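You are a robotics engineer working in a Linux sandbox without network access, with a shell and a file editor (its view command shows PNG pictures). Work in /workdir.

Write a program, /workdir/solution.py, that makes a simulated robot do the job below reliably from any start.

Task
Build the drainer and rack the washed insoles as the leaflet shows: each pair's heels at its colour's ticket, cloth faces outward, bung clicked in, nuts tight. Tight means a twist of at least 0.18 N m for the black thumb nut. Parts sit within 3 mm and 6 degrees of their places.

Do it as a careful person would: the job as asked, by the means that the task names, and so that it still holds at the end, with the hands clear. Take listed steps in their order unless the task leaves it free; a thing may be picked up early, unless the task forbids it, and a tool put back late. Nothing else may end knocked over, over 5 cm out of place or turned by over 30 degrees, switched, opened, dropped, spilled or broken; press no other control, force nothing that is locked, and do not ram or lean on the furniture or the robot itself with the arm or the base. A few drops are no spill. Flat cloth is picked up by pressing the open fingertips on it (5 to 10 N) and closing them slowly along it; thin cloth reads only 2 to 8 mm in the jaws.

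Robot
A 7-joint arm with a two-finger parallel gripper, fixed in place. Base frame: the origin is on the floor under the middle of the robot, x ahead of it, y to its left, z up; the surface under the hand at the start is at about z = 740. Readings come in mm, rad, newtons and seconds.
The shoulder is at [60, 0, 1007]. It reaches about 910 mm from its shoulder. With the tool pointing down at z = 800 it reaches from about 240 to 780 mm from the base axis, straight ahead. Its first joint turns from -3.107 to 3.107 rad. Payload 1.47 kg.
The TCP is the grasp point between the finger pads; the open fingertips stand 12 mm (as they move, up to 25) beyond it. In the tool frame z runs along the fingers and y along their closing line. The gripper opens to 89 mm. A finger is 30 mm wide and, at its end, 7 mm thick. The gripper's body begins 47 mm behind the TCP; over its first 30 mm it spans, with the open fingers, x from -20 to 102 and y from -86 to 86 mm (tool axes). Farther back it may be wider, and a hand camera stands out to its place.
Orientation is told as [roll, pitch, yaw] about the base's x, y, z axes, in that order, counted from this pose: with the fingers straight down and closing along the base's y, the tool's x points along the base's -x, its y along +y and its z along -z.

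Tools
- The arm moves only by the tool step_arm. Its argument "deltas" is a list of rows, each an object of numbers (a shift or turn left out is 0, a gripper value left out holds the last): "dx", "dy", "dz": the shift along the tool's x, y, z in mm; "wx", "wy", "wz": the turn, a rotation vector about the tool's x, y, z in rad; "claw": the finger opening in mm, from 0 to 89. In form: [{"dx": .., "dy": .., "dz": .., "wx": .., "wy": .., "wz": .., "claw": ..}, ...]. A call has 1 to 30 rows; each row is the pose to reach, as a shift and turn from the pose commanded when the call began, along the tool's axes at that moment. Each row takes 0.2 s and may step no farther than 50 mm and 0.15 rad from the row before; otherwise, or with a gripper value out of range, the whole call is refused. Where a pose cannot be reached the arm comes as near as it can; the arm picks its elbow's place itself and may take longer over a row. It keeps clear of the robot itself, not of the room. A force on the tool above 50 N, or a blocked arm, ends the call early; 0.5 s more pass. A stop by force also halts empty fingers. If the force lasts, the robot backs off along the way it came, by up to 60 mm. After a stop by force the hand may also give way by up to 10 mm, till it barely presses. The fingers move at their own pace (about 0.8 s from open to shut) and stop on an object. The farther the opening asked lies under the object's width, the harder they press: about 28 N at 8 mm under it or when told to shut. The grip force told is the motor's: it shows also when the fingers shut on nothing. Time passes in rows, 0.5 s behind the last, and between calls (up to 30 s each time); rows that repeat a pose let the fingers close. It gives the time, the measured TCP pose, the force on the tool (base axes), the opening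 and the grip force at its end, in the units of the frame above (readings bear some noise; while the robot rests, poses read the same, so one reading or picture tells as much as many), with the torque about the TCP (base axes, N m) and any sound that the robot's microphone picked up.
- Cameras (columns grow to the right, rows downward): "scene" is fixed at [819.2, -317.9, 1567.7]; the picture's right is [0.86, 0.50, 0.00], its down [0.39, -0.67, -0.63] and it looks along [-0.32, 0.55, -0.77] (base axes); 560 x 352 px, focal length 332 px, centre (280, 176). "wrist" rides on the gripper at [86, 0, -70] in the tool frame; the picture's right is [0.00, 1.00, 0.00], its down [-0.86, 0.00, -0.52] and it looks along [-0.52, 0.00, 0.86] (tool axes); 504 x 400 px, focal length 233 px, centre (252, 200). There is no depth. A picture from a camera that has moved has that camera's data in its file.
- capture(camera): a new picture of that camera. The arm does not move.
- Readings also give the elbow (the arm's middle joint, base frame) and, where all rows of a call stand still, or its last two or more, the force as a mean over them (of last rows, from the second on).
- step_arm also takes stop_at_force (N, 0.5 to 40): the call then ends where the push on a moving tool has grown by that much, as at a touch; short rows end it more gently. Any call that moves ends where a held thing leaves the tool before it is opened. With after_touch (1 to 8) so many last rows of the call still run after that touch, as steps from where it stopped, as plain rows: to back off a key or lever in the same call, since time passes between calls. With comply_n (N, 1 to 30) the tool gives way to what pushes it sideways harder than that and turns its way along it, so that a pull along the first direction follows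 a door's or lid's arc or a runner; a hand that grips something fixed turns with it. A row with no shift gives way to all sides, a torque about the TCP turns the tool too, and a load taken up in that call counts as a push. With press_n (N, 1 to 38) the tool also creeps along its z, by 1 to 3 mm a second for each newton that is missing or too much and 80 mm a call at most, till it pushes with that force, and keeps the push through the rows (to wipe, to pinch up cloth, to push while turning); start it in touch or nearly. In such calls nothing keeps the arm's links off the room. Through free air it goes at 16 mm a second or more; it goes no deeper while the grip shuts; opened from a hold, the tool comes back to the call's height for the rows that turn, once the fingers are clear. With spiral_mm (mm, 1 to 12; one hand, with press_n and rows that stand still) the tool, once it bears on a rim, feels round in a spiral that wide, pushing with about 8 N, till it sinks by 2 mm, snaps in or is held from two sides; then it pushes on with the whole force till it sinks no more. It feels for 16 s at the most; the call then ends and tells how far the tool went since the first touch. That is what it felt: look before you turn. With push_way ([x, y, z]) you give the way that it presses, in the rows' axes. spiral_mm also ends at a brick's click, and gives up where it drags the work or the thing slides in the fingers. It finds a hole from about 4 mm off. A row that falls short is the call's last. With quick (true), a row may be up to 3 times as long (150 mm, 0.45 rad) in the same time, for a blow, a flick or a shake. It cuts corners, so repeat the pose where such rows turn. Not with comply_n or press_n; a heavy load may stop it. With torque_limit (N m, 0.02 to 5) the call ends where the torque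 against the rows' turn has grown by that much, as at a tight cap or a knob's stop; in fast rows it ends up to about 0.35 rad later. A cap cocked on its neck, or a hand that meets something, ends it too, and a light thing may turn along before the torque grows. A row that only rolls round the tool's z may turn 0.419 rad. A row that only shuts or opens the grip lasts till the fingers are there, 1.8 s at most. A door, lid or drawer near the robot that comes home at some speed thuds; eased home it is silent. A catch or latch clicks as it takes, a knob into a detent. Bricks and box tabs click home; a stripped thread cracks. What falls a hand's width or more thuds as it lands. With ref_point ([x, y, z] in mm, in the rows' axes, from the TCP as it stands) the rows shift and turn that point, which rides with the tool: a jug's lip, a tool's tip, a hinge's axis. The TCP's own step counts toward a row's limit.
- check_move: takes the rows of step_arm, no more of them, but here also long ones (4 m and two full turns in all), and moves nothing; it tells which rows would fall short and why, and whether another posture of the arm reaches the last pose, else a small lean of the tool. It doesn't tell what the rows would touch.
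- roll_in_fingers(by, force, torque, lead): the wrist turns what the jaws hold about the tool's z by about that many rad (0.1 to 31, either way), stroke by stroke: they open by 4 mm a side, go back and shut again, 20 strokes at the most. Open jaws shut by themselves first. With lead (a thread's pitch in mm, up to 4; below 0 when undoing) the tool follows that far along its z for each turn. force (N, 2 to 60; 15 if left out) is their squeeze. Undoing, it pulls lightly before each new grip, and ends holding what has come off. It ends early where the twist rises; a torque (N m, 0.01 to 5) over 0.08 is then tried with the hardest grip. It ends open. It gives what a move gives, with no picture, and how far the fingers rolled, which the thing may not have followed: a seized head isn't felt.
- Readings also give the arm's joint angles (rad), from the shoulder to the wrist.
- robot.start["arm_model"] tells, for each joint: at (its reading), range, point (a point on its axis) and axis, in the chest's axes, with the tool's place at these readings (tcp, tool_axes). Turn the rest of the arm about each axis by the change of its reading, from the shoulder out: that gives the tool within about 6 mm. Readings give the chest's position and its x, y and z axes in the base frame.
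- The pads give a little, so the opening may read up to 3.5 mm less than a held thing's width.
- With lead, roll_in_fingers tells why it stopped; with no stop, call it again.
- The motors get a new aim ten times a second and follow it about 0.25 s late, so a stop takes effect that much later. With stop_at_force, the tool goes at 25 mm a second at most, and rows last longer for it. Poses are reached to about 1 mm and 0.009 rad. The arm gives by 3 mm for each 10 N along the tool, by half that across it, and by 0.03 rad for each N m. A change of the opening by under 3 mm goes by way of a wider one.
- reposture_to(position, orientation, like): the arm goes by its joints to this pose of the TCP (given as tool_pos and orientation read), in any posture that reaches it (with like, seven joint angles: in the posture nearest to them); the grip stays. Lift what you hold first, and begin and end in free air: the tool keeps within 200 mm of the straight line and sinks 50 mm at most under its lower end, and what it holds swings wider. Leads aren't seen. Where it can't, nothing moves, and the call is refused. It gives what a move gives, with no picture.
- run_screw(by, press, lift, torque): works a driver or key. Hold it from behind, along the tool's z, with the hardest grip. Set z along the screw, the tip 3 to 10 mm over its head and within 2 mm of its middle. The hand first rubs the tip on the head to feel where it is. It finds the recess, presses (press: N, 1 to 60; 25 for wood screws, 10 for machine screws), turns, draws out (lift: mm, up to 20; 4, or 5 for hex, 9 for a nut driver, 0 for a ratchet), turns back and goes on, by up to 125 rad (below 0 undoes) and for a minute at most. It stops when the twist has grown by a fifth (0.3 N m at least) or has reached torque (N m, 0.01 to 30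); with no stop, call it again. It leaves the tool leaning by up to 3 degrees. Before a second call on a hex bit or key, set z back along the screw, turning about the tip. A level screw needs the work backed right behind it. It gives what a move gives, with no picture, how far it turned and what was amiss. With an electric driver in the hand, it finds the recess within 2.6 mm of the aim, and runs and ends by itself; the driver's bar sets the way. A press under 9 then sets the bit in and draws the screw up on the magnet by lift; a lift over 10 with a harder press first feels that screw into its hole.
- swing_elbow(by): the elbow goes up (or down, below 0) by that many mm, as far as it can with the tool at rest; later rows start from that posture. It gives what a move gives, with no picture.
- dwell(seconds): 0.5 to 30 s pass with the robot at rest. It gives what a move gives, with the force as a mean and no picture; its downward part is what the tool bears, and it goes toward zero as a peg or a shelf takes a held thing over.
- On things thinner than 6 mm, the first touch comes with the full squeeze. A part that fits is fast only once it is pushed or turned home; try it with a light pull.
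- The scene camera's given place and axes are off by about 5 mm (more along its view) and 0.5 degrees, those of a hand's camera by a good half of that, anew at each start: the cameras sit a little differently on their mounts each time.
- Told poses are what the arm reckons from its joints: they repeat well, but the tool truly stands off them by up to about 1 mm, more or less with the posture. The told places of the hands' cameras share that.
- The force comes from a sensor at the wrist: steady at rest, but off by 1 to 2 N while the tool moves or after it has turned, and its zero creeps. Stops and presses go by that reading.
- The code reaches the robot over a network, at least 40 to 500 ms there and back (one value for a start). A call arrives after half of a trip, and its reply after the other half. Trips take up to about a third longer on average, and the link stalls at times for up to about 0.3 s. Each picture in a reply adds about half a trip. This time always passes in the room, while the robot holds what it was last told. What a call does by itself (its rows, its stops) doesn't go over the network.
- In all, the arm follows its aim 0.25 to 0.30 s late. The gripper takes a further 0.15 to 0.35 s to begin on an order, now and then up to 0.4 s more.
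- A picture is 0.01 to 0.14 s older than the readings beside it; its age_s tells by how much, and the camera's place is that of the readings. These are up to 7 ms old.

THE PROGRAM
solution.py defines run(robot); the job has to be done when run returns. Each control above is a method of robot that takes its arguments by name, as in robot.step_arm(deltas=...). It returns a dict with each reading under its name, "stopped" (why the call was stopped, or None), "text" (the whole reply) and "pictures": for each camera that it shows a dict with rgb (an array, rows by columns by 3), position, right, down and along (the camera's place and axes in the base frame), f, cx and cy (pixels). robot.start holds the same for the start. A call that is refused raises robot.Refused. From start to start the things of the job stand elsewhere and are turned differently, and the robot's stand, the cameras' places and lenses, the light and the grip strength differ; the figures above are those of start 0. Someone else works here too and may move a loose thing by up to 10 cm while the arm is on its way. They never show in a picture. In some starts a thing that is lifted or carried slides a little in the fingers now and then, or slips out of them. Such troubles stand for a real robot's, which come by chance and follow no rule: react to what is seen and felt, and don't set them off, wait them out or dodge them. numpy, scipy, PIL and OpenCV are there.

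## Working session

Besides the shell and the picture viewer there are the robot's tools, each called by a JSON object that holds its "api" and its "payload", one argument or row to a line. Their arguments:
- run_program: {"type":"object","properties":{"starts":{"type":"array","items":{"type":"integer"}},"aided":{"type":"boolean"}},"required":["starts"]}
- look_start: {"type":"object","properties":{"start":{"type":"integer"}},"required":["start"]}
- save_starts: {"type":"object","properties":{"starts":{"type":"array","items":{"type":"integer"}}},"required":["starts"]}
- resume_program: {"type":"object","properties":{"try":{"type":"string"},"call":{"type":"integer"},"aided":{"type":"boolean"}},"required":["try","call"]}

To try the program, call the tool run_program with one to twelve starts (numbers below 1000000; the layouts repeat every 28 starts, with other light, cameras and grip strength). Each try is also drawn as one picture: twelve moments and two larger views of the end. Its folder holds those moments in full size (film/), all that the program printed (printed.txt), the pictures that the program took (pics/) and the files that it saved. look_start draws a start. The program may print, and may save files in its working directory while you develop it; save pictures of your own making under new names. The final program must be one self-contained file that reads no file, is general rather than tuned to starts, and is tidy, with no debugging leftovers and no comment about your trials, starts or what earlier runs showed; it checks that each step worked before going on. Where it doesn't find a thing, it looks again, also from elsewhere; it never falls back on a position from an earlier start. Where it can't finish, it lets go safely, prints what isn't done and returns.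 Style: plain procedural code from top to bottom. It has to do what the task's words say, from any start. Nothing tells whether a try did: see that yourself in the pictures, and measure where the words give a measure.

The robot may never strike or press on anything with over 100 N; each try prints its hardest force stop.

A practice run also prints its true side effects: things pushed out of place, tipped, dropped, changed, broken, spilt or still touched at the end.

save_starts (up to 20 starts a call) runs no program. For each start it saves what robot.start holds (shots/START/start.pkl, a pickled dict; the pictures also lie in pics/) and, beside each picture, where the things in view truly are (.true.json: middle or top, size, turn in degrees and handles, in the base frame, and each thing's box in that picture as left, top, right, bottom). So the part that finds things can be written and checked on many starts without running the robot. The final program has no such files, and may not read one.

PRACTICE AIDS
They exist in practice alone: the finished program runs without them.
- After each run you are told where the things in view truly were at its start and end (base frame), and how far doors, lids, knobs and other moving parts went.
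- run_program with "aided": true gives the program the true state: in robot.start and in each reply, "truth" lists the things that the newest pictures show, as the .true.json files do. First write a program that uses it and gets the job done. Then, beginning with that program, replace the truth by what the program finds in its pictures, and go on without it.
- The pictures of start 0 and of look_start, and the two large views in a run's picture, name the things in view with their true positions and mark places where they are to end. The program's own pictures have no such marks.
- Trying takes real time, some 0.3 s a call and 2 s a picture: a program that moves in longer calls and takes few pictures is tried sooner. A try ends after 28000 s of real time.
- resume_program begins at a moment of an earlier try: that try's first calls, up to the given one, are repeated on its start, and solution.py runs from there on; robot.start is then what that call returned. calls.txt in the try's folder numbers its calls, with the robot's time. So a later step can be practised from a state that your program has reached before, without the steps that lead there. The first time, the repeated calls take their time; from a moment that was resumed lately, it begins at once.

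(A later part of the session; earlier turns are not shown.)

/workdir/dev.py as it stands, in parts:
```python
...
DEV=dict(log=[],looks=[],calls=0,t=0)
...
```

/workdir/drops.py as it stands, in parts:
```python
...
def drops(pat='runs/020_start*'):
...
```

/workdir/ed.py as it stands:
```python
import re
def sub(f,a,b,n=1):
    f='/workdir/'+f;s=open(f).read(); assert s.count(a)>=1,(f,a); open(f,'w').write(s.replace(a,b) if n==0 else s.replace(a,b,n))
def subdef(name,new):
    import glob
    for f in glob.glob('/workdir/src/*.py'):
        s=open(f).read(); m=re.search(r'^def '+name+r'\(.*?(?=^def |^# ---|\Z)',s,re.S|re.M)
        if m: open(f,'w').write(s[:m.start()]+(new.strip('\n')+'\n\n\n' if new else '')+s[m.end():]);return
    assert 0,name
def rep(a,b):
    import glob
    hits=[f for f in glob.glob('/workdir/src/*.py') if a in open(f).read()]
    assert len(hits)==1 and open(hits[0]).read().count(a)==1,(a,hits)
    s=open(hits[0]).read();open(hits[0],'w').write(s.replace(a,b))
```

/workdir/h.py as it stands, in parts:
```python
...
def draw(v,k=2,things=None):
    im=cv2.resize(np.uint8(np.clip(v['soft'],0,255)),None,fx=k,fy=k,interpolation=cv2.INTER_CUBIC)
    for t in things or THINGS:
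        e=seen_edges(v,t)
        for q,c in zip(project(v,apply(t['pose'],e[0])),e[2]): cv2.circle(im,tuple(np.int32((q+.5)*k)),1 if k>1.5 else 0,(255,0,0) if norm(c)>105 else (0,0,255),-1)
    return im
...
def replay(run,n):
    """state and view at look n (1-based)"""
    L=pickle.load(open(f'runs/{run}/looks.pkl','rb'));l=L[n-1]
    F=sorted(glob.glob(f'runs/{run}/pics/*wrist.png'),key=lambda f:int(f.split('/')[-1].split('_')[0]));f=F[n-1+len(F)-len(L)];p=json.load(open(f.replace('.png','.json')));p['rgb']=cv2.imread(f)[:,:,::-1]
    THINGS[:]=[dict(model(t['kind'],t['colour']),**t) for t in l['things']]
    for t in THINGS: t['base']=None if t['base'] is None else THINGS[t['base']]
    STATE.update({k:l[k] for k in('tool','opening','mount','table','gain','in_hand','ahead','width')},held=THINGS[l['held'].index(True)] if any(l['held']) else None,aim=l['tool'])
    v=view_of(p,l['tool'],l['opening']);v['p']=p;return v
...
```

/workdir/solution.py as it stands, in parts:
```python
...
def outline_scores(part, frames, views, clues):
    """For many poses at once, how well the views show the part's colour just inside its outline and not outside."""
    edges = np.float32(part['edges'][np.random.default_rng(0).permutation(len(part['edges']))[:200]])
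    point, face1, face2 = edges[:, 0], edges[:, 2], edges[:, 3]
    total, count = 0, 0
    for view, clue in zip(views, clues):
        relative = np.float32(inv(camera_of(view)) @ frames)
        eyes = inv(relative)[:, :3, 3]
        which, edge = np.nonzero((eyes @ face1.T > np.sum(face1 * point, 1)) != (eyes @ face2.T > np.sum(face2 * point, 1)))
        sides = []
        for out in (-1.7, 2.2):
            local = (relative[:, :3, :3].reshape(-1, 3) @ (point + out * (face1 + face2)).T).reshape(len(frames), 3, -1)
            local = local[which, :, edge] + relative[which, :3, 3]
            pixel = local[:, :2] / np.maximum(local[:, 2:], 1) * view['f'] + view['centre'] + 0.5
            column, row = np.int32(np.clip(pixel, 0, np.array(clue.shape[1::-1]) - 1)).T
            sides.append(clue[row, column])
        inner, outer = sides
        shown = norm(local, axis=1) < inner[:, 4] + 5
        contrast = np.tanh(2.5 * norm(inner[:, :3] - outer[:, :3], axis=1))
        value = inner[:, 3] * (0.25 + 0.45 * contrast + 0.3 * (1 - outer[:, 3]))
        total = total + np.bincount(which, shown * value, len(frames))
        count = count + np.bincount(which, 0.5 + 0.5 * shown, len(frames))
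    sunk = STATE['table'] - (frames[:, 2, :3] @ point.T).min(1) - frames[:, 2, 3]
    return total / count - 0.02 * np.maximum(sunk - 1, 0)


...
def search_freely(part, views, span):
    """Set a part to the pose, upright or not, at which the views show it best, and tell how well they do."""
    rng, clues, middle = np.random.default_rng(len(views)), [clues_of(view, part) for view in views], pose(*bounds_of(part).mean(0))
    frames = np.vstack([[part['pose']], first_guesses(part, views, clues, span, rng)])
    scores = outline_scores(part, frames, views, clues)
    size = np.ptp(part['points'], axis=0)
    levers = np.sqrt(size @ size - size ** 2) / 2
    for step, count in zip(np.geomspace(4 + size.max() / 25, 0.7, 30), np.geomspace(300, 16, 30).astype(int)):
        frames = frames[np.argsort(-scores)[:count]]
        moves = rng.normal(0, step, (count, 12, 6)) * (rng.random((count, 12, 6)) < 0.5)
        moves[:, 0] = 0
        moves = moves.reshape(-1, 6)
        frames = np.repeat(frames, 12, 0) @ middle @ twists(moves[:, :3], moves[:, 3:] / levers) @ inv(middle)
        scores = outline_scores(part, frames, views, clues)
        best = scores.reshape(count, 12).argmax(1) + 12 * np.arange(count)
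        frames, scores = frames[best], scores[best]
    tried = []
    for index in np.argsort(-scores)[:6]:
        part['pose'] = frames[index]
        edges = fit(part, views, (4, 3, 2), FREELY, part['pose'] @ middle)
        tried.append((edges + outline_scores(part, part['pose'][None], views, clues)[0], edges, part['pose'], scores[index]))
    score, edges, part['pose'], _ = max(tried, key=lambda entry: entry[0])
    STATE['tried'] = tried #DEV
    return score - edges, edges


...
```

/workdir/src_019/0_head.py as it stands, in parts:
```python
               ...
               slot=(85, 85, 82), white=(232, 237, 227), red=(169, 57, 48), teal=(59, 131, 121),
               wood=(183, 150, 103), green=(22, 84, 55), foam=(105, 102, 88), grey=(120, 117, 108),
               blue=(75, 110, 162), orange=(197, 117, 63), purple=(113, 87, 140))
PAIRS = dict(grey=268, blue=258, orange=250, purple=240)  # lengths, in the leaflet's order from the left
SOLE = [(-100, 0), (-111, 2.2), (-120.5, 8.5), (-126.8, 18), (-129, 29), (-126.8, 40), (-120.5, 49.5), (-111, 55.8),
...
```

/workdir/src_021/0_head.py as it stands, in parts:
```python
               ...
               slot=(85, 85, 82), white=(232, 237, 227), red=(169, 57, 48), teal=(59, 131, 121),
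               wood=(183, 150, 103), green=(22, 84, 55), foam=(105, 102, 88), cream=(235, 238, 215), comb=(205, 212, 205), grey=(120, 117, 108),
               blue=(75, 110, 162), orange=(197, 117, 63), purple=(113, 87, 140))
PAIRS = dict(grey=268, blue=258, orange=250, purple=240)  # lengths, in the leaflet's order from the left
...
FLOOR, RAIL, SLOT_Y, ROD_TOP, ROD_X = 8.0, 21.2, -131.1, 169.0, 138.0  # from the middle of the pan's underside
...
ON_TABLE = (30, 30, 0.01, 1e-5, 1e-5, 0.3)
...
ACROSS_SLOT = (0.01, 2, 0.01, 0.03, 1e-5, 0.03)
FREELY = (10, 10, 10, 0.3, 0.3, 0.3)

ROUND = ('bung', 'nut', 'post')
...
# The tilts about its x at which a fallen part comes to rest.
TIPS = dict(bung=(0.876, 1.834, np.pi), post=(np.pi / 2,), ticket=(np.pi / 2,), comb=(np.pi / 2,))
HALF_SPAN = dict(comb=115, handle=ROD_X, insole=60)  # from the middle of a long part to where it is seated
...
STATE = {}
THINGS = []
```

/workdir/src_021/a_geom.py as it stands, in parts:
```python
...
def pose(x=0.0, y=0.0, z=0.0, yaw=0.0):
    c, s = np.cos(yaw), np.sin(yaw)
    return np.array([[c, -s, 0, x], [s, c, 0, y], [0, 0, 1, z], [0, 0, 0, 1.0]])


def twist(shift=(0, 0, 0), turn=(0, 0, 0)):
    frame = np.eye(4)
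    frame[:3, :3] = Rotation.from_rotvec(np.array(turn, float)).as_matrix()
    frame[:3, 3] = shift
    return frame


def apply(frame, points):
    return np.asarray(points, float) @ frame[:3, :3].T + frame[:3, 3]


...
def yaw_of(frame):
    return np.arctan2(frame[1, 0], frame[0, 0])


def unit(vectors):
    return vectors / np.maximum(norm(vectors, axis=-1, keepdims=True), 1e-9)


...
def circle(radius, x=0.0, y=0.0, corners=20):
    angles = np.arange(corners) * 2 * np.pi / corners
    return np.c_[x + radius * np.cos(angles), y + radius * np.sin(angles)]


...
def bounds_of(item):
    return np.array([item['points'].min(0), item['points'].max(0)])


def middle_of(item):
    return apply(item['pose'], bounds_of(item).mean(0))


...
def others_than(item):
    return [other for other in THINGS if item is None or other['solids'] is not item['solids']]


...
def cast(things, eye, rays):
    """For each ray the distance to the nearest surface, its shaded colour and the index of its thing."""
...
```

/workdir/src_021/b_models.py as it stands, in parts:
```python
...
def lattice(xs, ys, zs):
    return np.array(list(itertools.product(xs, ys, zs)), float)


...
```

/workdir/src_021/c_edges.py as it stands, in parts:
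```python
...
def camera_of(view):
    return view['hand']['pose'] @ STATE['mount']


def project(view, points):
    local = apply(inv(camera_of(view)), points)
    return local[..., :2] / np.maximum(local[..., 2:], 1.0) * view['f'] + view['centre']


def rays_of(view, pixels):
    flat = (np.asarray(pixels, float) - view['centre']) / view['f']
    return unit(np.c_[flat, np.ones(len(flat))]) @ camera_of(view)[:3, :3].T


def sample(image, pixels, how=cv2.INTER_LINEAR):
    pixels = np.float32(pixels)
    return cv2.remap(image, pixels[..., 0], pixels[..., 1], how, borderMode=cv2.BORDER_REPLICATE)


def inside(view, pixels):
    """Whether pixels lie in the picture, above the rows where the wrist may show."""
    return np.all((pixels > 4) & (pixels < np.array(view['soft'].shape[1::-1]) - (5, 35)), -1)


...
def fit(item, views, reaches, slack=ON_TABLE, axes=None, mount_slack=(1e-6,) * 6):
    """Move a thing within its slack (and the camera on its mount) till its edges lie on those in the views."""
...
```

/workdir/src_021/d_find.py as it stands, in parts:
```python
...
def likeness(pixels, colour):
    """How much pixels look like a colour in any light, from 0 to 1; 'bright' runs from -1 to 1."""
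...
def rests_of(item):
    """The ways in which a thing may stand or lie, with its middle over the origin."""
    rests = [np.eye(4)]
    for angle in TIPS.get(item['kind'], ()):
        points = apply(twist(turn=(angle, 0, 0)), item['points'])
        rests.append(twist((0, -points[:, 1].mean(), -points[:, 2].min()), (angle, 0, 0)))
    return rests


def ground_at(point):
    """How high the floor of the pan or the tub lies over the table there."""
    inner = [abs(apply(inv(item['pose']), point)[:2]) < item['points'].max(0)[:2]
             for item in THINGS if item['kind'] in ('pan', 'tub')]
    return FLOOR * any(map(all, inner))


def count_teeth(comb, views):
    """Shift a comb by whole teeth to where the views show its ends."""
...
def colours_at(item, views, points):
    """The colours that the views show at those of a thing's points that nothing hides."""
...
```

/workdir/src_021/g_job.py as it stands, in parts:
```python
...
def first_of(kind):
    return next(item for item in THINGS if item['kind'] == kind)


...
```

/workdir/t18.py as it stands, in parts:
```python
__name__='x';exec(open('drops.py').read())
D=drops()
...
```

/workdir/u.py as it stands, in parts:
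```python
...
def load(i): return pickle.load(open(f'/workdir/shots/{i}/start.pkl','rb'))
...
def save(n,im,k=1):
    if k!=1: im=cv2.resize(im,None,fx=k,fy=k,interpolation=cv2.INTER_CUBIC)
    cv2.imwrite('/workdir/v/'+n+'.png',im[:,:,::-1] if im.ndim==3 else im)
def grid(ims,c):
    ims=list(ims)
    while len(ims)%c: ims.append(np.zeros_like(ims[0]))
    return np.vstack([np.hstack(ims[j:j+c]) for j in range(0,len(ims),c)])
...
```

View /workdir/v/a.png

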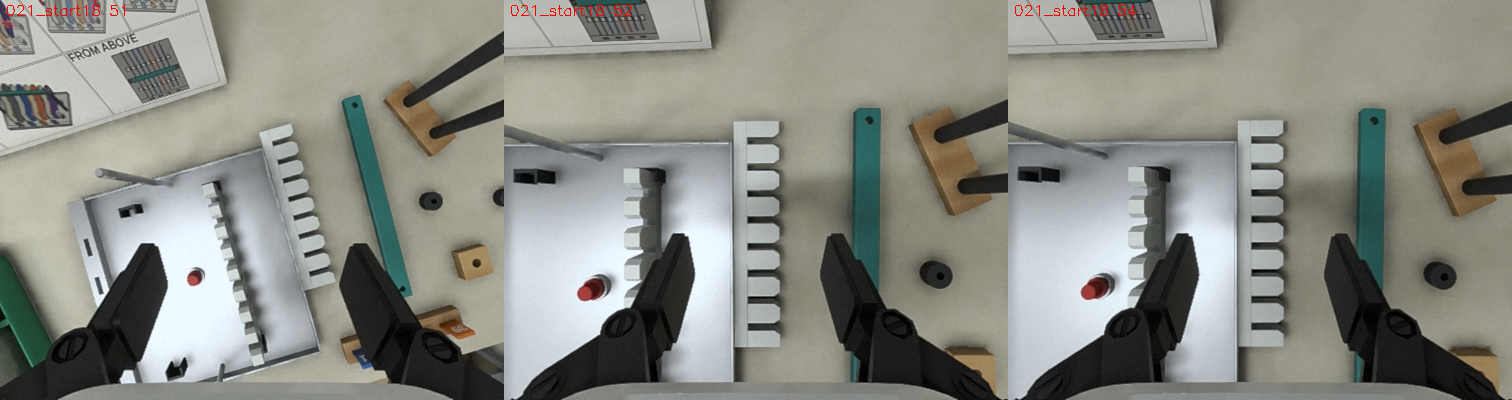

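```bash
cd /workdir && cat > src/d_free.py <<'E'
# ---------------------------------------------------------------- finding a fallen part in any pose

def clues_of(view, part):
    """For each pixel its colour, its likeness to the part, and how far off the part could show there."""
    rows, columns = np.indices(view['soft'].shape[:2])[:, ::2, ::2]
    pixels, scene = np.c_[columns.ravel(), rows.ravel()], others_than(part)
    depth, _, owner = cast(scene + [view['hand']], camera_of(view)[:3, 3], rays_of(view, pixels))
    twins = [i for i, item in enumerate(scene) if item['kind'] == 'leaflet' or item['colour'] == part['colour']]
    depth, doubt = (np.float32(a).reshape(rows.shape) for a in (depth * inside(view, pixels), np.isin(owner, twins)))
    depth, doubt = (cv2.resize(a, view['soft'].shape[1::-1], interpolation=cv2.INTER_NEAREST)
                    for a in (depth, cv2.dilate(doubt, None)))
    looks = dict(comb=['comb'], insole=[part['colour'], 'cream']).get(part['kind'], [part['colour']])
    alike = np.max([likeness(view['soft'], colour) for colour in looks], 0) * (1 - 0.7 * doubt)
    return np.dstack([np.log(view['soft'] + 30), alike, depth])


def outline_scores(part, frames, views, clues):
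    """For many poses at once, how well the views show the part's colour just inside its outline and not outside."""
    edges = np.vstack([solid['edges'] for solid in part['solids'] if np.ptp(solid['bounds'][:, 2]) > 0.5])
    point, _, face1, face2 = np.float32(np.random.default_rng(0).permutation(edges)[:200]).transpose(1, 0, 2)
    total, count = 0, 0
    for view, clue in zip(views, clues):
        relative, sides = np.float32(inv(camera_of(view)) @ frames), []
        front1, front2 = (inv(relative)[:, :3, 3] @ face.T > np.sum(face * point, 1) for face in (face1, face2))
        which, edge = np.nonzero(front1 != front2)
        for out in (-1.7, 2.2):
            local = relative[:, :3, :3].reshape(-1, 3) @ (point + out * (face1 + face2)).T
            local = local.reshape(len(frames), 3, -1)[which, :, edge] + relative[which, :3, 3]
            pixel = local[:, :2] / np.maximum(local[:, 2:], 1) * view['f'] + view['centre'] + 0.5
            column, row = np.int32(np.clip(pixel, 0, np.array(clue.shape[1::-1]) - 1)).T
            sides.append(clue[row, column])
        inner, outer = sides
        shown = norm(local, axis=1) < inner[:, 4] + 5
        contrast = np.tanh(2.5 * norm(inner[:, :3] - outer[:, :3], axis=1))
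        value = inner[:, 3] * (0.25 + 0.45 * contrast + 0.3 * (1 - outer[:, 3]))
        total = total + np.bincount(which, shown * value, len(frames))
        count = count + np.bincount(which, 0.5 + 0.5 * shown, len(frames))
    sunk = STATE['table'] - (frames[:, 2, :3] @ point.T).min(1) - frames[:, 2, 3]
    return total / count - 0.02 * np.maximum(sunk - 1, 0)


def twists(shifts, turns):
    frames = np.tile(np.eye(4), (len(turns), 1, 1))
    frames[:, :3, :3], frames[:, :3, 3] = Rotation.from_rotvec(turns).as_matrix(), shifts
    return frames


def first_guesses(part, views, clues, span, rng, count=9000):
    """Poses at random that put a point of the part where all the views show its colour."""
    centre, table = middle_of(part)[:2], STATE['table']
    spots = rng.uniform((*centre - span, table), (*centre + span, table + ROD_TOP), (300000, 3))
    votes, voters = 0, 0.5
    for view, clue in zip(views, clues):
        alike, depth = sample(clue[..., 3:], project(view, spots).reshape(500, -1, 2)).reshape(-1, 2).T
        shown = norm(spots - camera_of(view)[:3, 3], axis=1) < depth
        votes, voters = votes + alike * shown, voters + 0.2 + 0.8 * shown
    chance = (votes / voters) ** 8 + 1e-12
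    spots = spots[rng.choice(len(spots), count, p=chance / chance.sum())]
    yaws = yaw_of(part['pose']) + rng.normal(0, rng.choice((0.2, 9, 9), count))
    tips = rng.choice((0, 0, 0, 0.5, 1, 1.57, 1.57, 2.1, 3.14), count) * rng.choice((-1, 1), count)
    tilts = rng.normal(0, rng.choice((0.03, 0.12), (count, 1)), (count, 3)) + np.outer(tips, (1, 0, 0))
    points = rng.choice(part['points'], count)
    return twists(spots, np.outer(yaws, (0, 0, 1))) @ twists(0, tilts) @ twists(-points, 0 * points)


def best_outlines(part, views, clues, span):
    """The poses whose outlines fit best, after ever smaller random steps from the first guesses."""
    rng, middle, size = np.random.default_rng(len(views)), pose(*bounds_of(part).mean(0)), size_of(part)
    frames = np.vstack([[part['pose']], first_guesses(part, views, clues, span, rng)])
    scores, levers = outline_scores(part, frames, views, clues), np.sqrt(size @ size - size ** 2) / 2
    for step, count in zip(np.geomspace(4 + size.max() / 25, 0.7, 30), np.geomspace(300, 16, 30).astype(int)):
        moves = rng.normal(0, step, (count * 12, 6)) * (rng.random((count * 12, 6)) < 0.5)
        moves[::12] = 0
        frames = np.repeat(frames[np.argsort(-scores)[:count]], 12, 0)
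        frames = frames @ middle @ twists(moves[:, :3], moves[:, 3:] / levers) @ inv(middle)
        scores = outline_scores(part, frames, views, clues)
        best = scores.reshape(count, 12).argmax(1) + 12 * np.arange(count)
        frames, scores = frames[best], scores[best]
    return frames[np.argsort(-scores)]


def rolled(part, frame, angle):
    """A part's frame turned about its x through its middle."""
    middle = bounds_of(part).mean(0)
    return frame @ twist(middle, (angle, 0, 0)) @ pose(*-middle)


def face_up(part, frame):
    """Of the turns about its z that leave a part the same, the one with its y most upward."""
    if part['kind'] in ROUND:
        return frame @ pose(yaw=np.arctan2(-frame[2, 0], frame[2, 1]))
    return frame @ pose(yaw=np.pi * (frame[2, 1] < 0 and part['kind'] != 'insole'))


def variants_of(part, frame):
    """Poses with much the same outline as the frame's, each with its slack: free, or at rest on the ground."""
    rolls = dict(comb=[np.pi], handle=np.arange(1, 6) * np.pi / 6, nut=[np.pi / 2]).get(part['kind'], [])
    frames = [face_up(part, rolled(part, face_up(part, frame), roll)) for roll in (0, *rolls)]
    variants, centre = [(frame, FREELY) for frame in frames], apply(frame, bounds_of(part).mean(0))
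    for rest in rests_of(part) if part['kind'] != 'insole' else []:
        count = 1 if abs(rest[2, 2]) > 0.9 else 8 if part['kind'] == 'bung' else 2
        for yaw in yaw_of(frames[0]) + np.arange(count) * 2 * np.pi / count:
            resting = pose(*centre[:2], STATE['table'] + ground_at(centre), yaw) @ rest
            if abs(apply(resting, bounds_of(part).mean(0))[2] - centre[2]) < 12:
                variants.append((resting, ON_TABLE))
    return variants


def search_freely(part, views, span):
    """Set a part to the pose, upright or not, at which the views show it best, and tell how well they do."""
    clues, tried = [clues_of(view, part) for view in views], []
    for frame in best_outlines(part, views, clues, span)[[0, 2, 7]]:
        for part['pose'], slack in variants_of(part, frame):
            if part['kind'] == 'comb':
                count_teeth(part, views)
            edges = fit(part, views, (4, 3, 2), slack, pose(*middle_of(part)))
            outline = outline_scores(part, part['pose'][None], views, clues)[0]
            tried.append((edges + 0.7 * outline + 0.06 * (slack is ON_TABLE), min(edges, outline), part['pose'], edges, outline, slack is ON_TABLE))
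    STATE['tried'] = sorted(tried, key=lambda entry: -entry[0]) #DEV
    _, score, frame = max(tried, key=lambda entry: entry[0])[:3]
    part['pose'] = face_up(part, frame)
    return score


def set_top_end(part, views, before):
    """Tell a part's like ends apart: a ticket's top bears its number, a post's top falls away from where it was."""
    evidence = 0
    if part['kind'] == 'ticket':
        ends = [colours_at(part, views, lattice(range(-7, 8, 2), (-3, 3), range(z, z + 11, 2))) for z in (5, 25)]
        if min(map(len, ends)) > 20:
            evidence = np.diff([end.min(1).std() for end in ends])[0]
    elif part['kind'] in ('post', 'nut', 'handle'):
        away = (middle_of(part) - apply(before, bounds_of(part).mean(0))) * (1, 1, 0)
        evidence = part['pose'][:3, 2] @ (before[:3, 2] + 0.3 * unit(away))
    if evidence < 0:
        part['pose'] = face_up(part, rolled(part, part['pose'], np.pi))


E
cat > e.py <<'E'
from ed import *
rep('''def middle_of(item):''','''def size_of(item):
    return np.ptp(item['points'], axis=0)


def middle_of(item):''')
rep("TIPS = dict(bung=(0.876, 1.834, np.pi), post=(np.pi / 2,), ticket=(np.pi / 2,), comb=(np.pi / 2,))","TIPS = dict(bung=(0.876, 1.834, np.pi), **dict.fromkeys(('comb', 'ticket', 'post', 'handle', 'nut'), (np.pi / 2,)))")
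rep('''        rests.append(twist((0, -points[:, 1].mean(), -points[:, 2].min()), (angle, 0, 0)))''','''        rests.append(twist((0, np.sin(angle) * size_of(item)[2] / 2, -points[:, 2].min()), (angle, 0, 0)))''')
E
python e.py; cat > t17.py <<'E'
__name__='x';exec(open('drops.py').read())
D=drops();sel=eval(sys.argv[1]);res=pickle.load(open('v/res.pkl','rb')) if os.path.exists('v/res.pkl') else {}
ims=[]
for k in sel:
    d=D[k];V=[replay(d['run'],d['n']+j) for j in (6,5,4,3,2,1)][::-1];part=THINGS[d['i']];t=d['t'];b=part['pose']
    for j,e in enumerate(D[:k]):
        if e['run']==d['run'] and j in res: THINGS[e['i']]['pose']=res[j]
    t0=time.time();s1=search_freely(part,V[:3],130+size_of(part).max()/3);m1=middle_of(part);t1=time.time()-t0;a=STATE['tried'][0][3:5]
    s2=search_freely(part,V[3:]+V[:1],20+size_of(part).max()/2);set_top_end(part,V[3:],b);res[k]=part['pose']
    print(k,d['colour'],d['kind'],np.array(a),np.array(STATE['tried'][0][3:]),'%.0f'%norm(m1-middle_of(part)),'|',t and np.round(middle_of(part)-t['centre']),'%.0f'%np.degrees(np.arccos(min(part['pose'][2,2],1))),t and t['tilt'],'%.0fs'%t1,flush=True)
    v=V[0];c=project(v,middle_of(part));r=40 if d['kind'] in('ticket','nut','bung') else 130
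    im=draw(v,3 if r==40 else 1,[part]);cv2.circle(im,tuple(np.int32((project(v,apply(part['pose'],(0,0,size_of(part)[2])))+.5)*(3 if r==40 else 1))),3,(255,255,0),-1)
    im=cv2.resize(cv2.getRectSubPix(im,(2*r*(3 if r==40 else 1),)*2,tuple(map(float,(c+.5)*(3 if r==40 else 1)))),(250,250),interpolation=cv2.INTER_CUBIC);cv2.putText(im,f"{k}",(3,13),0,.5,(255,0,0),1);save(f'd{k}',im)
r2=pickle.load(open('v/res.pkl','rb')) if os.path.exists('v/res.pkl') else {}
r2.update({k:res[k] for k in sel});pickle.dump(r2,open('v/res.pkl','wb'))
E
export OMP_NUM_THREADS=1; (timeout 560 python t17.py "range(0,23)" > a.txt 2>&1 &  timeout 560 python t17.py "range(23,45)" > b.txt 2>&1; wait); cat a.txt b.txt
```

```text
0 purple insole [0.54 0.8 ] [0.56 0.84 0.  ] 0 | [-0. -0.  1.] 90 90 3s
1 teal handle [0.61 0.33] [0.64 0.37 1.  ] 2 | [-0.  0.  0.] 0 0 3s
2 black nut [0.47 0.58] [0.5  0.58 0.  ] 18 | None 79 None 2s
3 black nut [0.85 0.86] [0.87 0.87 1.  ] 0 | None 0 None 2s
4 red bung [0.67 0.64] [0.67 0.68 0.  ] 0 | None 23 None 5s
5 white comb [0.48 0.55] [0.46 0.56 0.  ] 0 | [-1.  0. -1.] 1 0 4s
6 white comb [0.72 0.68] [0.72 0.73 1.  ] 0 | [-1. -0.  0.] 90 90 6s
7 grey ticket [0.53 0.55] [0.49 0.56 1.  ] 0 | [ 1. -0.  0.] 90 90 1s
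8 blue ticket [0.57 0.21] [0.44 0.49 0.  ] 2 | [-0. -2. -2.] 175 0 1s
9 orange ticket [0.38 0.46] [0.33 0.67 0.  ] 10 | [ 1. -1. -2.] 65 66 1s
10 purple ticket [0.25 0.42] [0.46 0.59 1.  ] 19 | [ 0. -0.  0.] 90 90 1s
11 red bung [0.75 0.67] [0.74 0.66 1.  ] 0 | None 105 None 5s
12 white comb [0.56 0.45] [0.59 0.47 0.  ] 1 | [-1. -0. -1.] 4 4 4s
13 white comb [0.33 0.38] [0.62 0.47 0.  ] 56 | [-0.  0. -1.] 1 0 3s
14 grey ticket [0.73 0.59] [0.7  0.58 1.  ] 0 | [ 0.  0. -2.] 180 0 1s
15 blue ticket [0.74 0.35] [0.6 0.4 1. ] 1 | [-1.  0. -0.] 180 0 1s
16 orange ticket [0.76 0.53] [0.63 0.66 1.  ] 0 | [ 0. -0. -0.] 0 0 1s
17 purple ticket [0.83 0.5 ] [0.82 0.48 1.  ] 0 | [-0.  0. -0.] 180 0 1s
18 purple insole [0.21 0.39] [0.18 0.36 0.  ] 23 | [ -0. 110.  -1.] 172 51 3s
19 purple insole [0.09 0.4 ] [0.33 0.43 0.  ] 161 | [236.  61. -39.] 142 0 3s
20 teal handle [0.59 0.48] [0.44 0.47 0.  ] 10 | [-0. -8.  4.] 48 7 3s
21 black nut [0.86 0.81] [0.87 0.82 1.  ] 0 | None 0 None 2s
22 black nut [0.89 0.77] [0.88 0.84 1.  ] 0 | None 0 None 2s
23 purple insole [0.13 0.38] [0.24 0.36 0.  ] 47 | [-218.  120.   -6.] 150 16 4s
24 teal handle [0.61 0.32] [0.57 0.44 0.  ] 3 | [-0.  1. -1.] 94 93 4s
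25 black nut [0.89 0.84] [0.9  0.84 0.  ] 1 | None 44 None 2s
26 black nut [0.85 0.67] [0.84 0.73 1.  ] 0 | None 0 None 2s
27 white comb [0.51 0.48] [0.38 0.51 0.  ] 5 | [ 1.  5. -0.] 13 0 4s
28 white comb [0.75 0.56] [0.73 0.54 0.  ] 1 | [-1.  1. -1.] 71 70 4s
29 grey ticket [0.26 0.56] [0.52 0.27 0.  ] 48 | [190. 208.  73.] 35 90 1s
30 grey insole [0.17 0.37] [0.08 0.37 0.  ] 70 | [-24. 157.  31.] 167 0 3s
31 black post [0.79 0.85] [0.83 0.83 0.  ] 1 | [-1. -0. -1.] 0 0 2s
32 black post [0.73 0.89] [0.71 0.91 1.  ] 1 | [-0.  0.  0.] 90 90 2s
33 teal handle [0.62 0.4 ] [0.67 0.49 0.  ] 1 | [-1. -0. -3.] 12 167 3s
34 black nut [0.85 0.64] [0.89 0.78 0.  ] 2 | None 3 None 2s
35 black nut [0.83 0.76] [0.85 0.87 1.  ] 0 | [-0. -0.  0.] 0 0 2s
36 white comb [0.84 0.65] [0.85 0.65 0.  ] 0 | [ 0.  0. -1.] 100 100 4s
37 white comb [0.64 0.59] [0.77 0.66 0.  ] 28 | [-0.  1. -1.] 76 75 5s
38 grey ticket [0.72 0.6 ] [0.74 0.61 1.  ] 0 | [0. 1. 0.] 90 90 1s
39 grey insole [0.58 0.66] [0.65 0.66 0.  ] 0 | [0. 1. 1.] 41 41 3s
40 black post [0.85 0.81] [0.88 0.93 1.  ] 0 | [0. 1. 1.] 0 0 2s
41 black post [0.77 0.72] [0.75 0.83 1.  ] 0 | [1. 0. 1.] 0 0 2s
42 teal handle [0.79 0.34] [0.76 0.44 1.  ] 0 | [0. 0. 0.] 0 0 4s
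43 black nut [0.88 0.91] [0.86 0.91 1.  ] 0 | None 0 None 2s
44 black nut [0.89 0.94] [0.88 0.93 1.  ] 0 | None 0 None 2s
```

```bash
cd /workdir && cat > m.py <<'E'
import sys,cv2
from u import save,grid
save('a',grid([cv2.imread(f'v/d{k}.png')[:,:,::-1] for k in sys.argv[1:]],6))
E
python m.py 2 4 7 8 9 10 11 14 15 17 18 19 20 23 25 27 29 30
```

```text
(no output)
```

View /workdir/v/a.png

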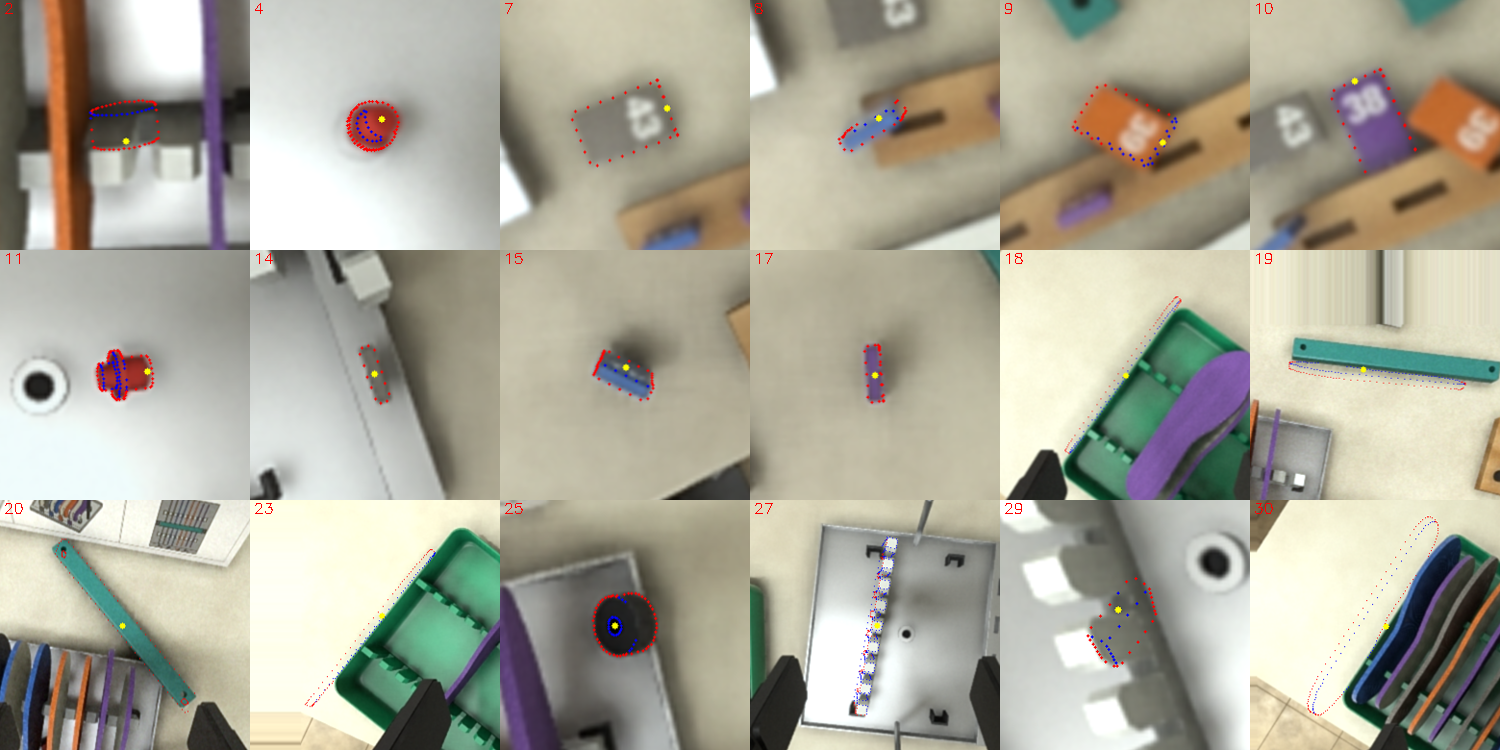

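```bash
cd /workdir && cat > t20.py <<'E'
exec(open('h.py').read())
for run in sorted(glob.glob('runs/021_*'))[:8]:
    run=run[5:];out=[]
    V=[replay(run,n) for n in list(range(1,9))+[17,18,19,20,21,22,25,26]]
    for v in V[:5]: v['soft']=v['soft']*STATE['gain']
    h=first_of('handle')
    for nm,t,pts in [('top',h,lattice(range(-100,100,10),(-5,5),[12])),('side',h,lattice(range(-100,100,10),(-13,13),[5]))]:
        c=colours_at(t,V,pts);out.append(f"{nm} {np.int32(np.median(c,0))} {likeness(c,'teal').mean():.2f}")
    for col in PAIRS:
        c=np.vstack([colours_at(t,V,t['points'][(t['points'][:,2]>50)&(t['points'][:,1]>2.9)]*(1,0,1)) for t in THINGS if t['kind']=='insole' and t['colour']==col])
        out.append(f"{col} {np.int32(np.median(c,0))} {likeness(c,col).mean():.2f}")
    print(run,*out)
E
python t20.py
```

```text
021_start18 top [ 55 119 111] 0.88 side [49 71 62] 0.09 grey [108 107  99] 0.95 blue [ 66  98 146] 0.72 orange [176 107  62] 0.82 purple [ 99  77 124] 0.87
021_start20 top [ 59 126 117] 0.89 side [68 87 76] 0.07 grey [113 113 104] 0.95 blue [ 68 101 152] 0.76 orange [187 113  65] 0.83 purple [104  81 131] 0.87
021_start21 top [ 55 123 113] 0.99 side [69 91 77] 0.19 grey [118 116 107] 0.94 blue [ 83 108 158] 0.64 orange [194 116  68] 0.78 purple [108  84 135] 0.85
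021_start22 top [ 60 119 110] 0.86 side [65 88 77] 0.06 grey [118 117 108] 0.93 blue [ 72 107 160] 0.74 orange [194 117  68] 0.81 purple [109  85 136] 0.86
021_start25 top [ 59 128 118] 0.95 side [55 75 64] 0.08 grey [122 121 112] 0.95 blue [ 73 109 161] 0.79 orange [197 121  72] 0.79 purple [111  88 139] 0.86
021_start26 top [ 59 124 115] 0.93 side [60 80 68] 0.07 grey [118 116 108] 0.95 blue [ 73 105 154] 0.77 orange [190 117  69] 0.78 purple [107  84 133] 0.85
021_start27 top [ 53 120 111] 0.92 side [57 72 62] 0.14 grey [127 125 117] 0.93 blue [ 77 113 170] 0.73 orange [208 125  74] 0.75 purple [118  94 148] 0.83
021_start28 top [ 60 128 117] 0.92 side [57 71 60] 0.05 grey [111 110 102] 0.95 blue [ 68 101 150] 0.73 orange [180 110  63] 0.80 purple [101  79 126] 0.87
```

```bash
cd /workdir && cat > e.py <<'E'
from ed import *
rep("""               wood=(183, 150, 103), green=(22, 84, 55), foam=(105, 102, 88), cream=(235, 238, 215), comb=(205, 212, 205), grey=(120, 117, 108),
               blue=(75, 110, 162), orange=(197, 117, 63), purple=(113, 87, 140))""","""               wood=(183, 150, 103), green=(22, 84, 55), foam=(105, 102, 88), grey=(120, 117, 108),
               blue=(75, 110, 162), orange=(197, 117, 63), purple=(113, 87, 140),
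               lit_foam=(235, 238, 215), dim_white=(205, 212, 205), dim_teal=(58, 84, 72))""")
rep("""    looks = dict(comb=['comb'], insole=[part['colour'], 'cream']).get(part['kind'], [part['colour']])
    alike = np.max([likeness(view['soft'], colour) for colour in looks], 0) * (1 - 0.7 * doubt)
    return np.dstack([np.log(view['soft'] + 30), alike, depth])""","""    shades = dict(comb=dict(dim_white=1), handle=dict(dim_teal=1), insole=dict(foam=0.5, lit_foam=0.5))
    looks = {part['colour']: 1, **shades.get(part['kind'], {})}
    alike = np.max([weight * likeness(view['soft'], colour) for colour, weight in looks.items()], 0)
    return np.dstack([np.log(view['soft'] + 30), alike * (1 - 0.7 * doubt), depth])""")
rep("""    twins = [i for i, item in enumerate(scene) if item['kind'] == 'leaflet' or item['colour'] == part['colour']]""",
"""    twins = [index for index, item in enumerate(scene) if item['colour'] in ('white', part['colour'])]""")
rep("""    rolls = dict(comb=[np.pi], handle=np.arange(1, 6) * np.pi / 6, nut=[np.pi / 2]).get(part['kind'], [])
    frames = [face_up(part, rolled(part, face_up(part, frame), roll)) for roll in (0, *rolls)]
    variants, centre = [(frame, FREELY) for frame in frames], apply(frame, bounds_of(part).mean(0))
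""","""    frame, centre = face_up(part, frame), apply(frame, bounds_of(part).mean(0))
    rolls = dict(comb=[np.pi], handle=(0.8, 1.6, 2.4), nut=[np.pi / 2]).get(part['kind'], [])
    variants = [(rolled(part, frame, roll), FREELY) for roll in (0, *rolls)]
    variants.append((rolled(part, frame, -np.arctan2(frame[2, 1], frame[2, 2])), UNROLLED))
""")
rep("yaw_of(frames[0]) + np.arange","yaw_of(frame) + np.arange")
rep("each with its slack: free, or at rest on the ground","each with its slack: free, upright or at rest")
rep("""            edges = fit(part, views, (4, 3, 2), slack, pose(*middle_of(part)))""","""            edges = fit(part, views, (4, 3, 2), slack, pose(*middle_of(part), yaw_of(part['pose'])))""")
rep("""            tried.append((edges + 0.7 * outline + 0.06 * (slack is ON_TABLE), min(edges, outline), part['pose'], edges, outline, slack is ON_TABLE))""",
"""            likely = {FREELY: 0, UNROLLED: 0.04, ON_TABLE: 0.07}[slack]
            tried.append((edges + 0.7 * outline + likely, min(edges, outline), part['pose'], edges, outline, likely))""")
rep("FREELY = (10, 10, 10, 0.3, 0.3, 0.3)","UNROLLED = (10, 10, 10, 1e-5, 0.3, 0.3)\nFREELY = (10, 10, 10, 0.3, 0.3, 0.3)")
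subdef('set_top_end','''
def set_top_end(part, views, before):
    """Tell a part's like ends apart: its top falls away from where it was, and a ticket's top bears its number."""
    away = (middle_of(part) - apply(before, bounds_of(part).mean(0))) * (1, 1, 0)
    evidence = part['pose'][:3, 2] @ (before[:3, 2] + 0.3 * unit(away))
    if part['kind'] == 'ticket' and part['pose'][2, 1] > 0.5:
        ends = [colours_at(part, views, lattice(range(-7, 8, 2), [3], range(z, z + 11, 2))) for z in (5, 25)]
        if min(map(len, ends)) > 20:
            evidence = ends[1].min(1).std() - ends[0].min(1).std()
    if evidence < 0 and part['kind'] in ('ticket', 'post', 'handle', 'nut'):
        part['pose'] = face_up(part, rolled(part, part['pose'], np.pi))
''')
E
python e.py; export OMP_NUM_THREADS=1; (timeout 560 python t17.py "[0,1,5,8,12,13,14,15,17,18,19,20]" > a.txt 2>&1 &  timeout 560 python t17.py "[23,24,27,28,29,30,31,33,34,37,39,42]" > b.txt 2>&1; wait); cat a.txt b.txt; python m.py 0 18 19 20 23 29 30 39
```

```text
0 purple insole [0.54 0.41] [0.56 0.43 0.  ] 0 | [-0. -0.  1.] 90 90 4s
1 teal handle [0.69 0.57] [0.64 0.52 0.07] 0 | [-0.  0.  0.] 0 0 4s
5 white comb [0.49 0.58] [0.47 0.59 0.04] 0 | [-1.  0. -1.] 0 0 5s
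8 blue ticket [0.55 0.21] [0.47 0.42 0.  ] 3 | [-2. -2. -1.] 8 0 1s
12 white comb [0.57 0.49] [0.59 0.51 0.04] 1 | [-0. -0. -1.] 4 4 6s
13 white comb [0.57 0.41] [0.62 0.51 0.04] 0 | [-0.  0. -1.] 0 0 5s
14 grey ticket [0.73 0.59] [0.7  0.58 0.07] 0 | [ 0.  0. -2.] 0 0 1s
15 blue ticket [0.74 0.35] [0.6  0.4  0.07] 1 | [-1.  0. -0.] 0 0 1s
17 purple ticket [0.83 0.5 ] [0.82 0.48 0.07] 0 | [-0.  0. -0.] 0 0 1s
18 purple insole [0.62 0.59] [0.64 0.64 0.  ] 0 | [1. 0. 0.] 52 51 3s
19 purple insole [0.7  0.46] [0.67 0.5  0.04] 0 | [-0. -0. -1.] 0 0 3s
20 teal handle [0.59 0.6 ] [0.61 0.55 0.04] 1 | [ 1.  0. -1.] 5 7 4s
23 purple insole [0.66 0.53] [0.68 0.5  0.  ] 0 | [1. 1. 1.] 15 16 4s
24 teal handle [0.65 0.49] [0.56 0.6  0.  ] 2 | [-0.  1. -2.] 93 93 4s
27 white comb [0.51 0.51] [0.37 0.57 0.  ] 24 | [-1. -1. 24.] 175 0 6s
28 white comb [0.75 0.58] [0.73 0.56 0.  ] 1 | [-1.  1. -2.] 71 70 6s
29 grey ticket [0.33 0.47] [0.26 0.52 0.  ] 54 | [61. 70.  8.] 90 90 2s
30 grey insole [0.14 0.35] [0.48 0.49 0.04] 112 | [11. -1.  9.] 9 0 4s
31 black post [0.84 0.78] [0.81 0.84 0.04] 0 | [-1. -0. -1.] 0 0 2s
33 teal handle [0.62 0.47] [0.68 0.52 0.  ] 2 | [-1. -0. -2.] 11 167 4s
34 black nut [0.85 0.75] [0.82 0.79 0.07] 0 | None 0 None 3s
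37 white comb [0.77 0.67] [0.77 0.7  0.  ] 0 | [-0.  1. -1.] 76 75 5s
39 grey insole [0.29 0.49] [0.65 0.68 0.  ] 17 | [0. 1. 1.] 41 41 3s
42 teal handle [0.79 0.54] [0.79 0.58 0.04] 1 | [ 1.  0. -1.] 0 0 3s
```

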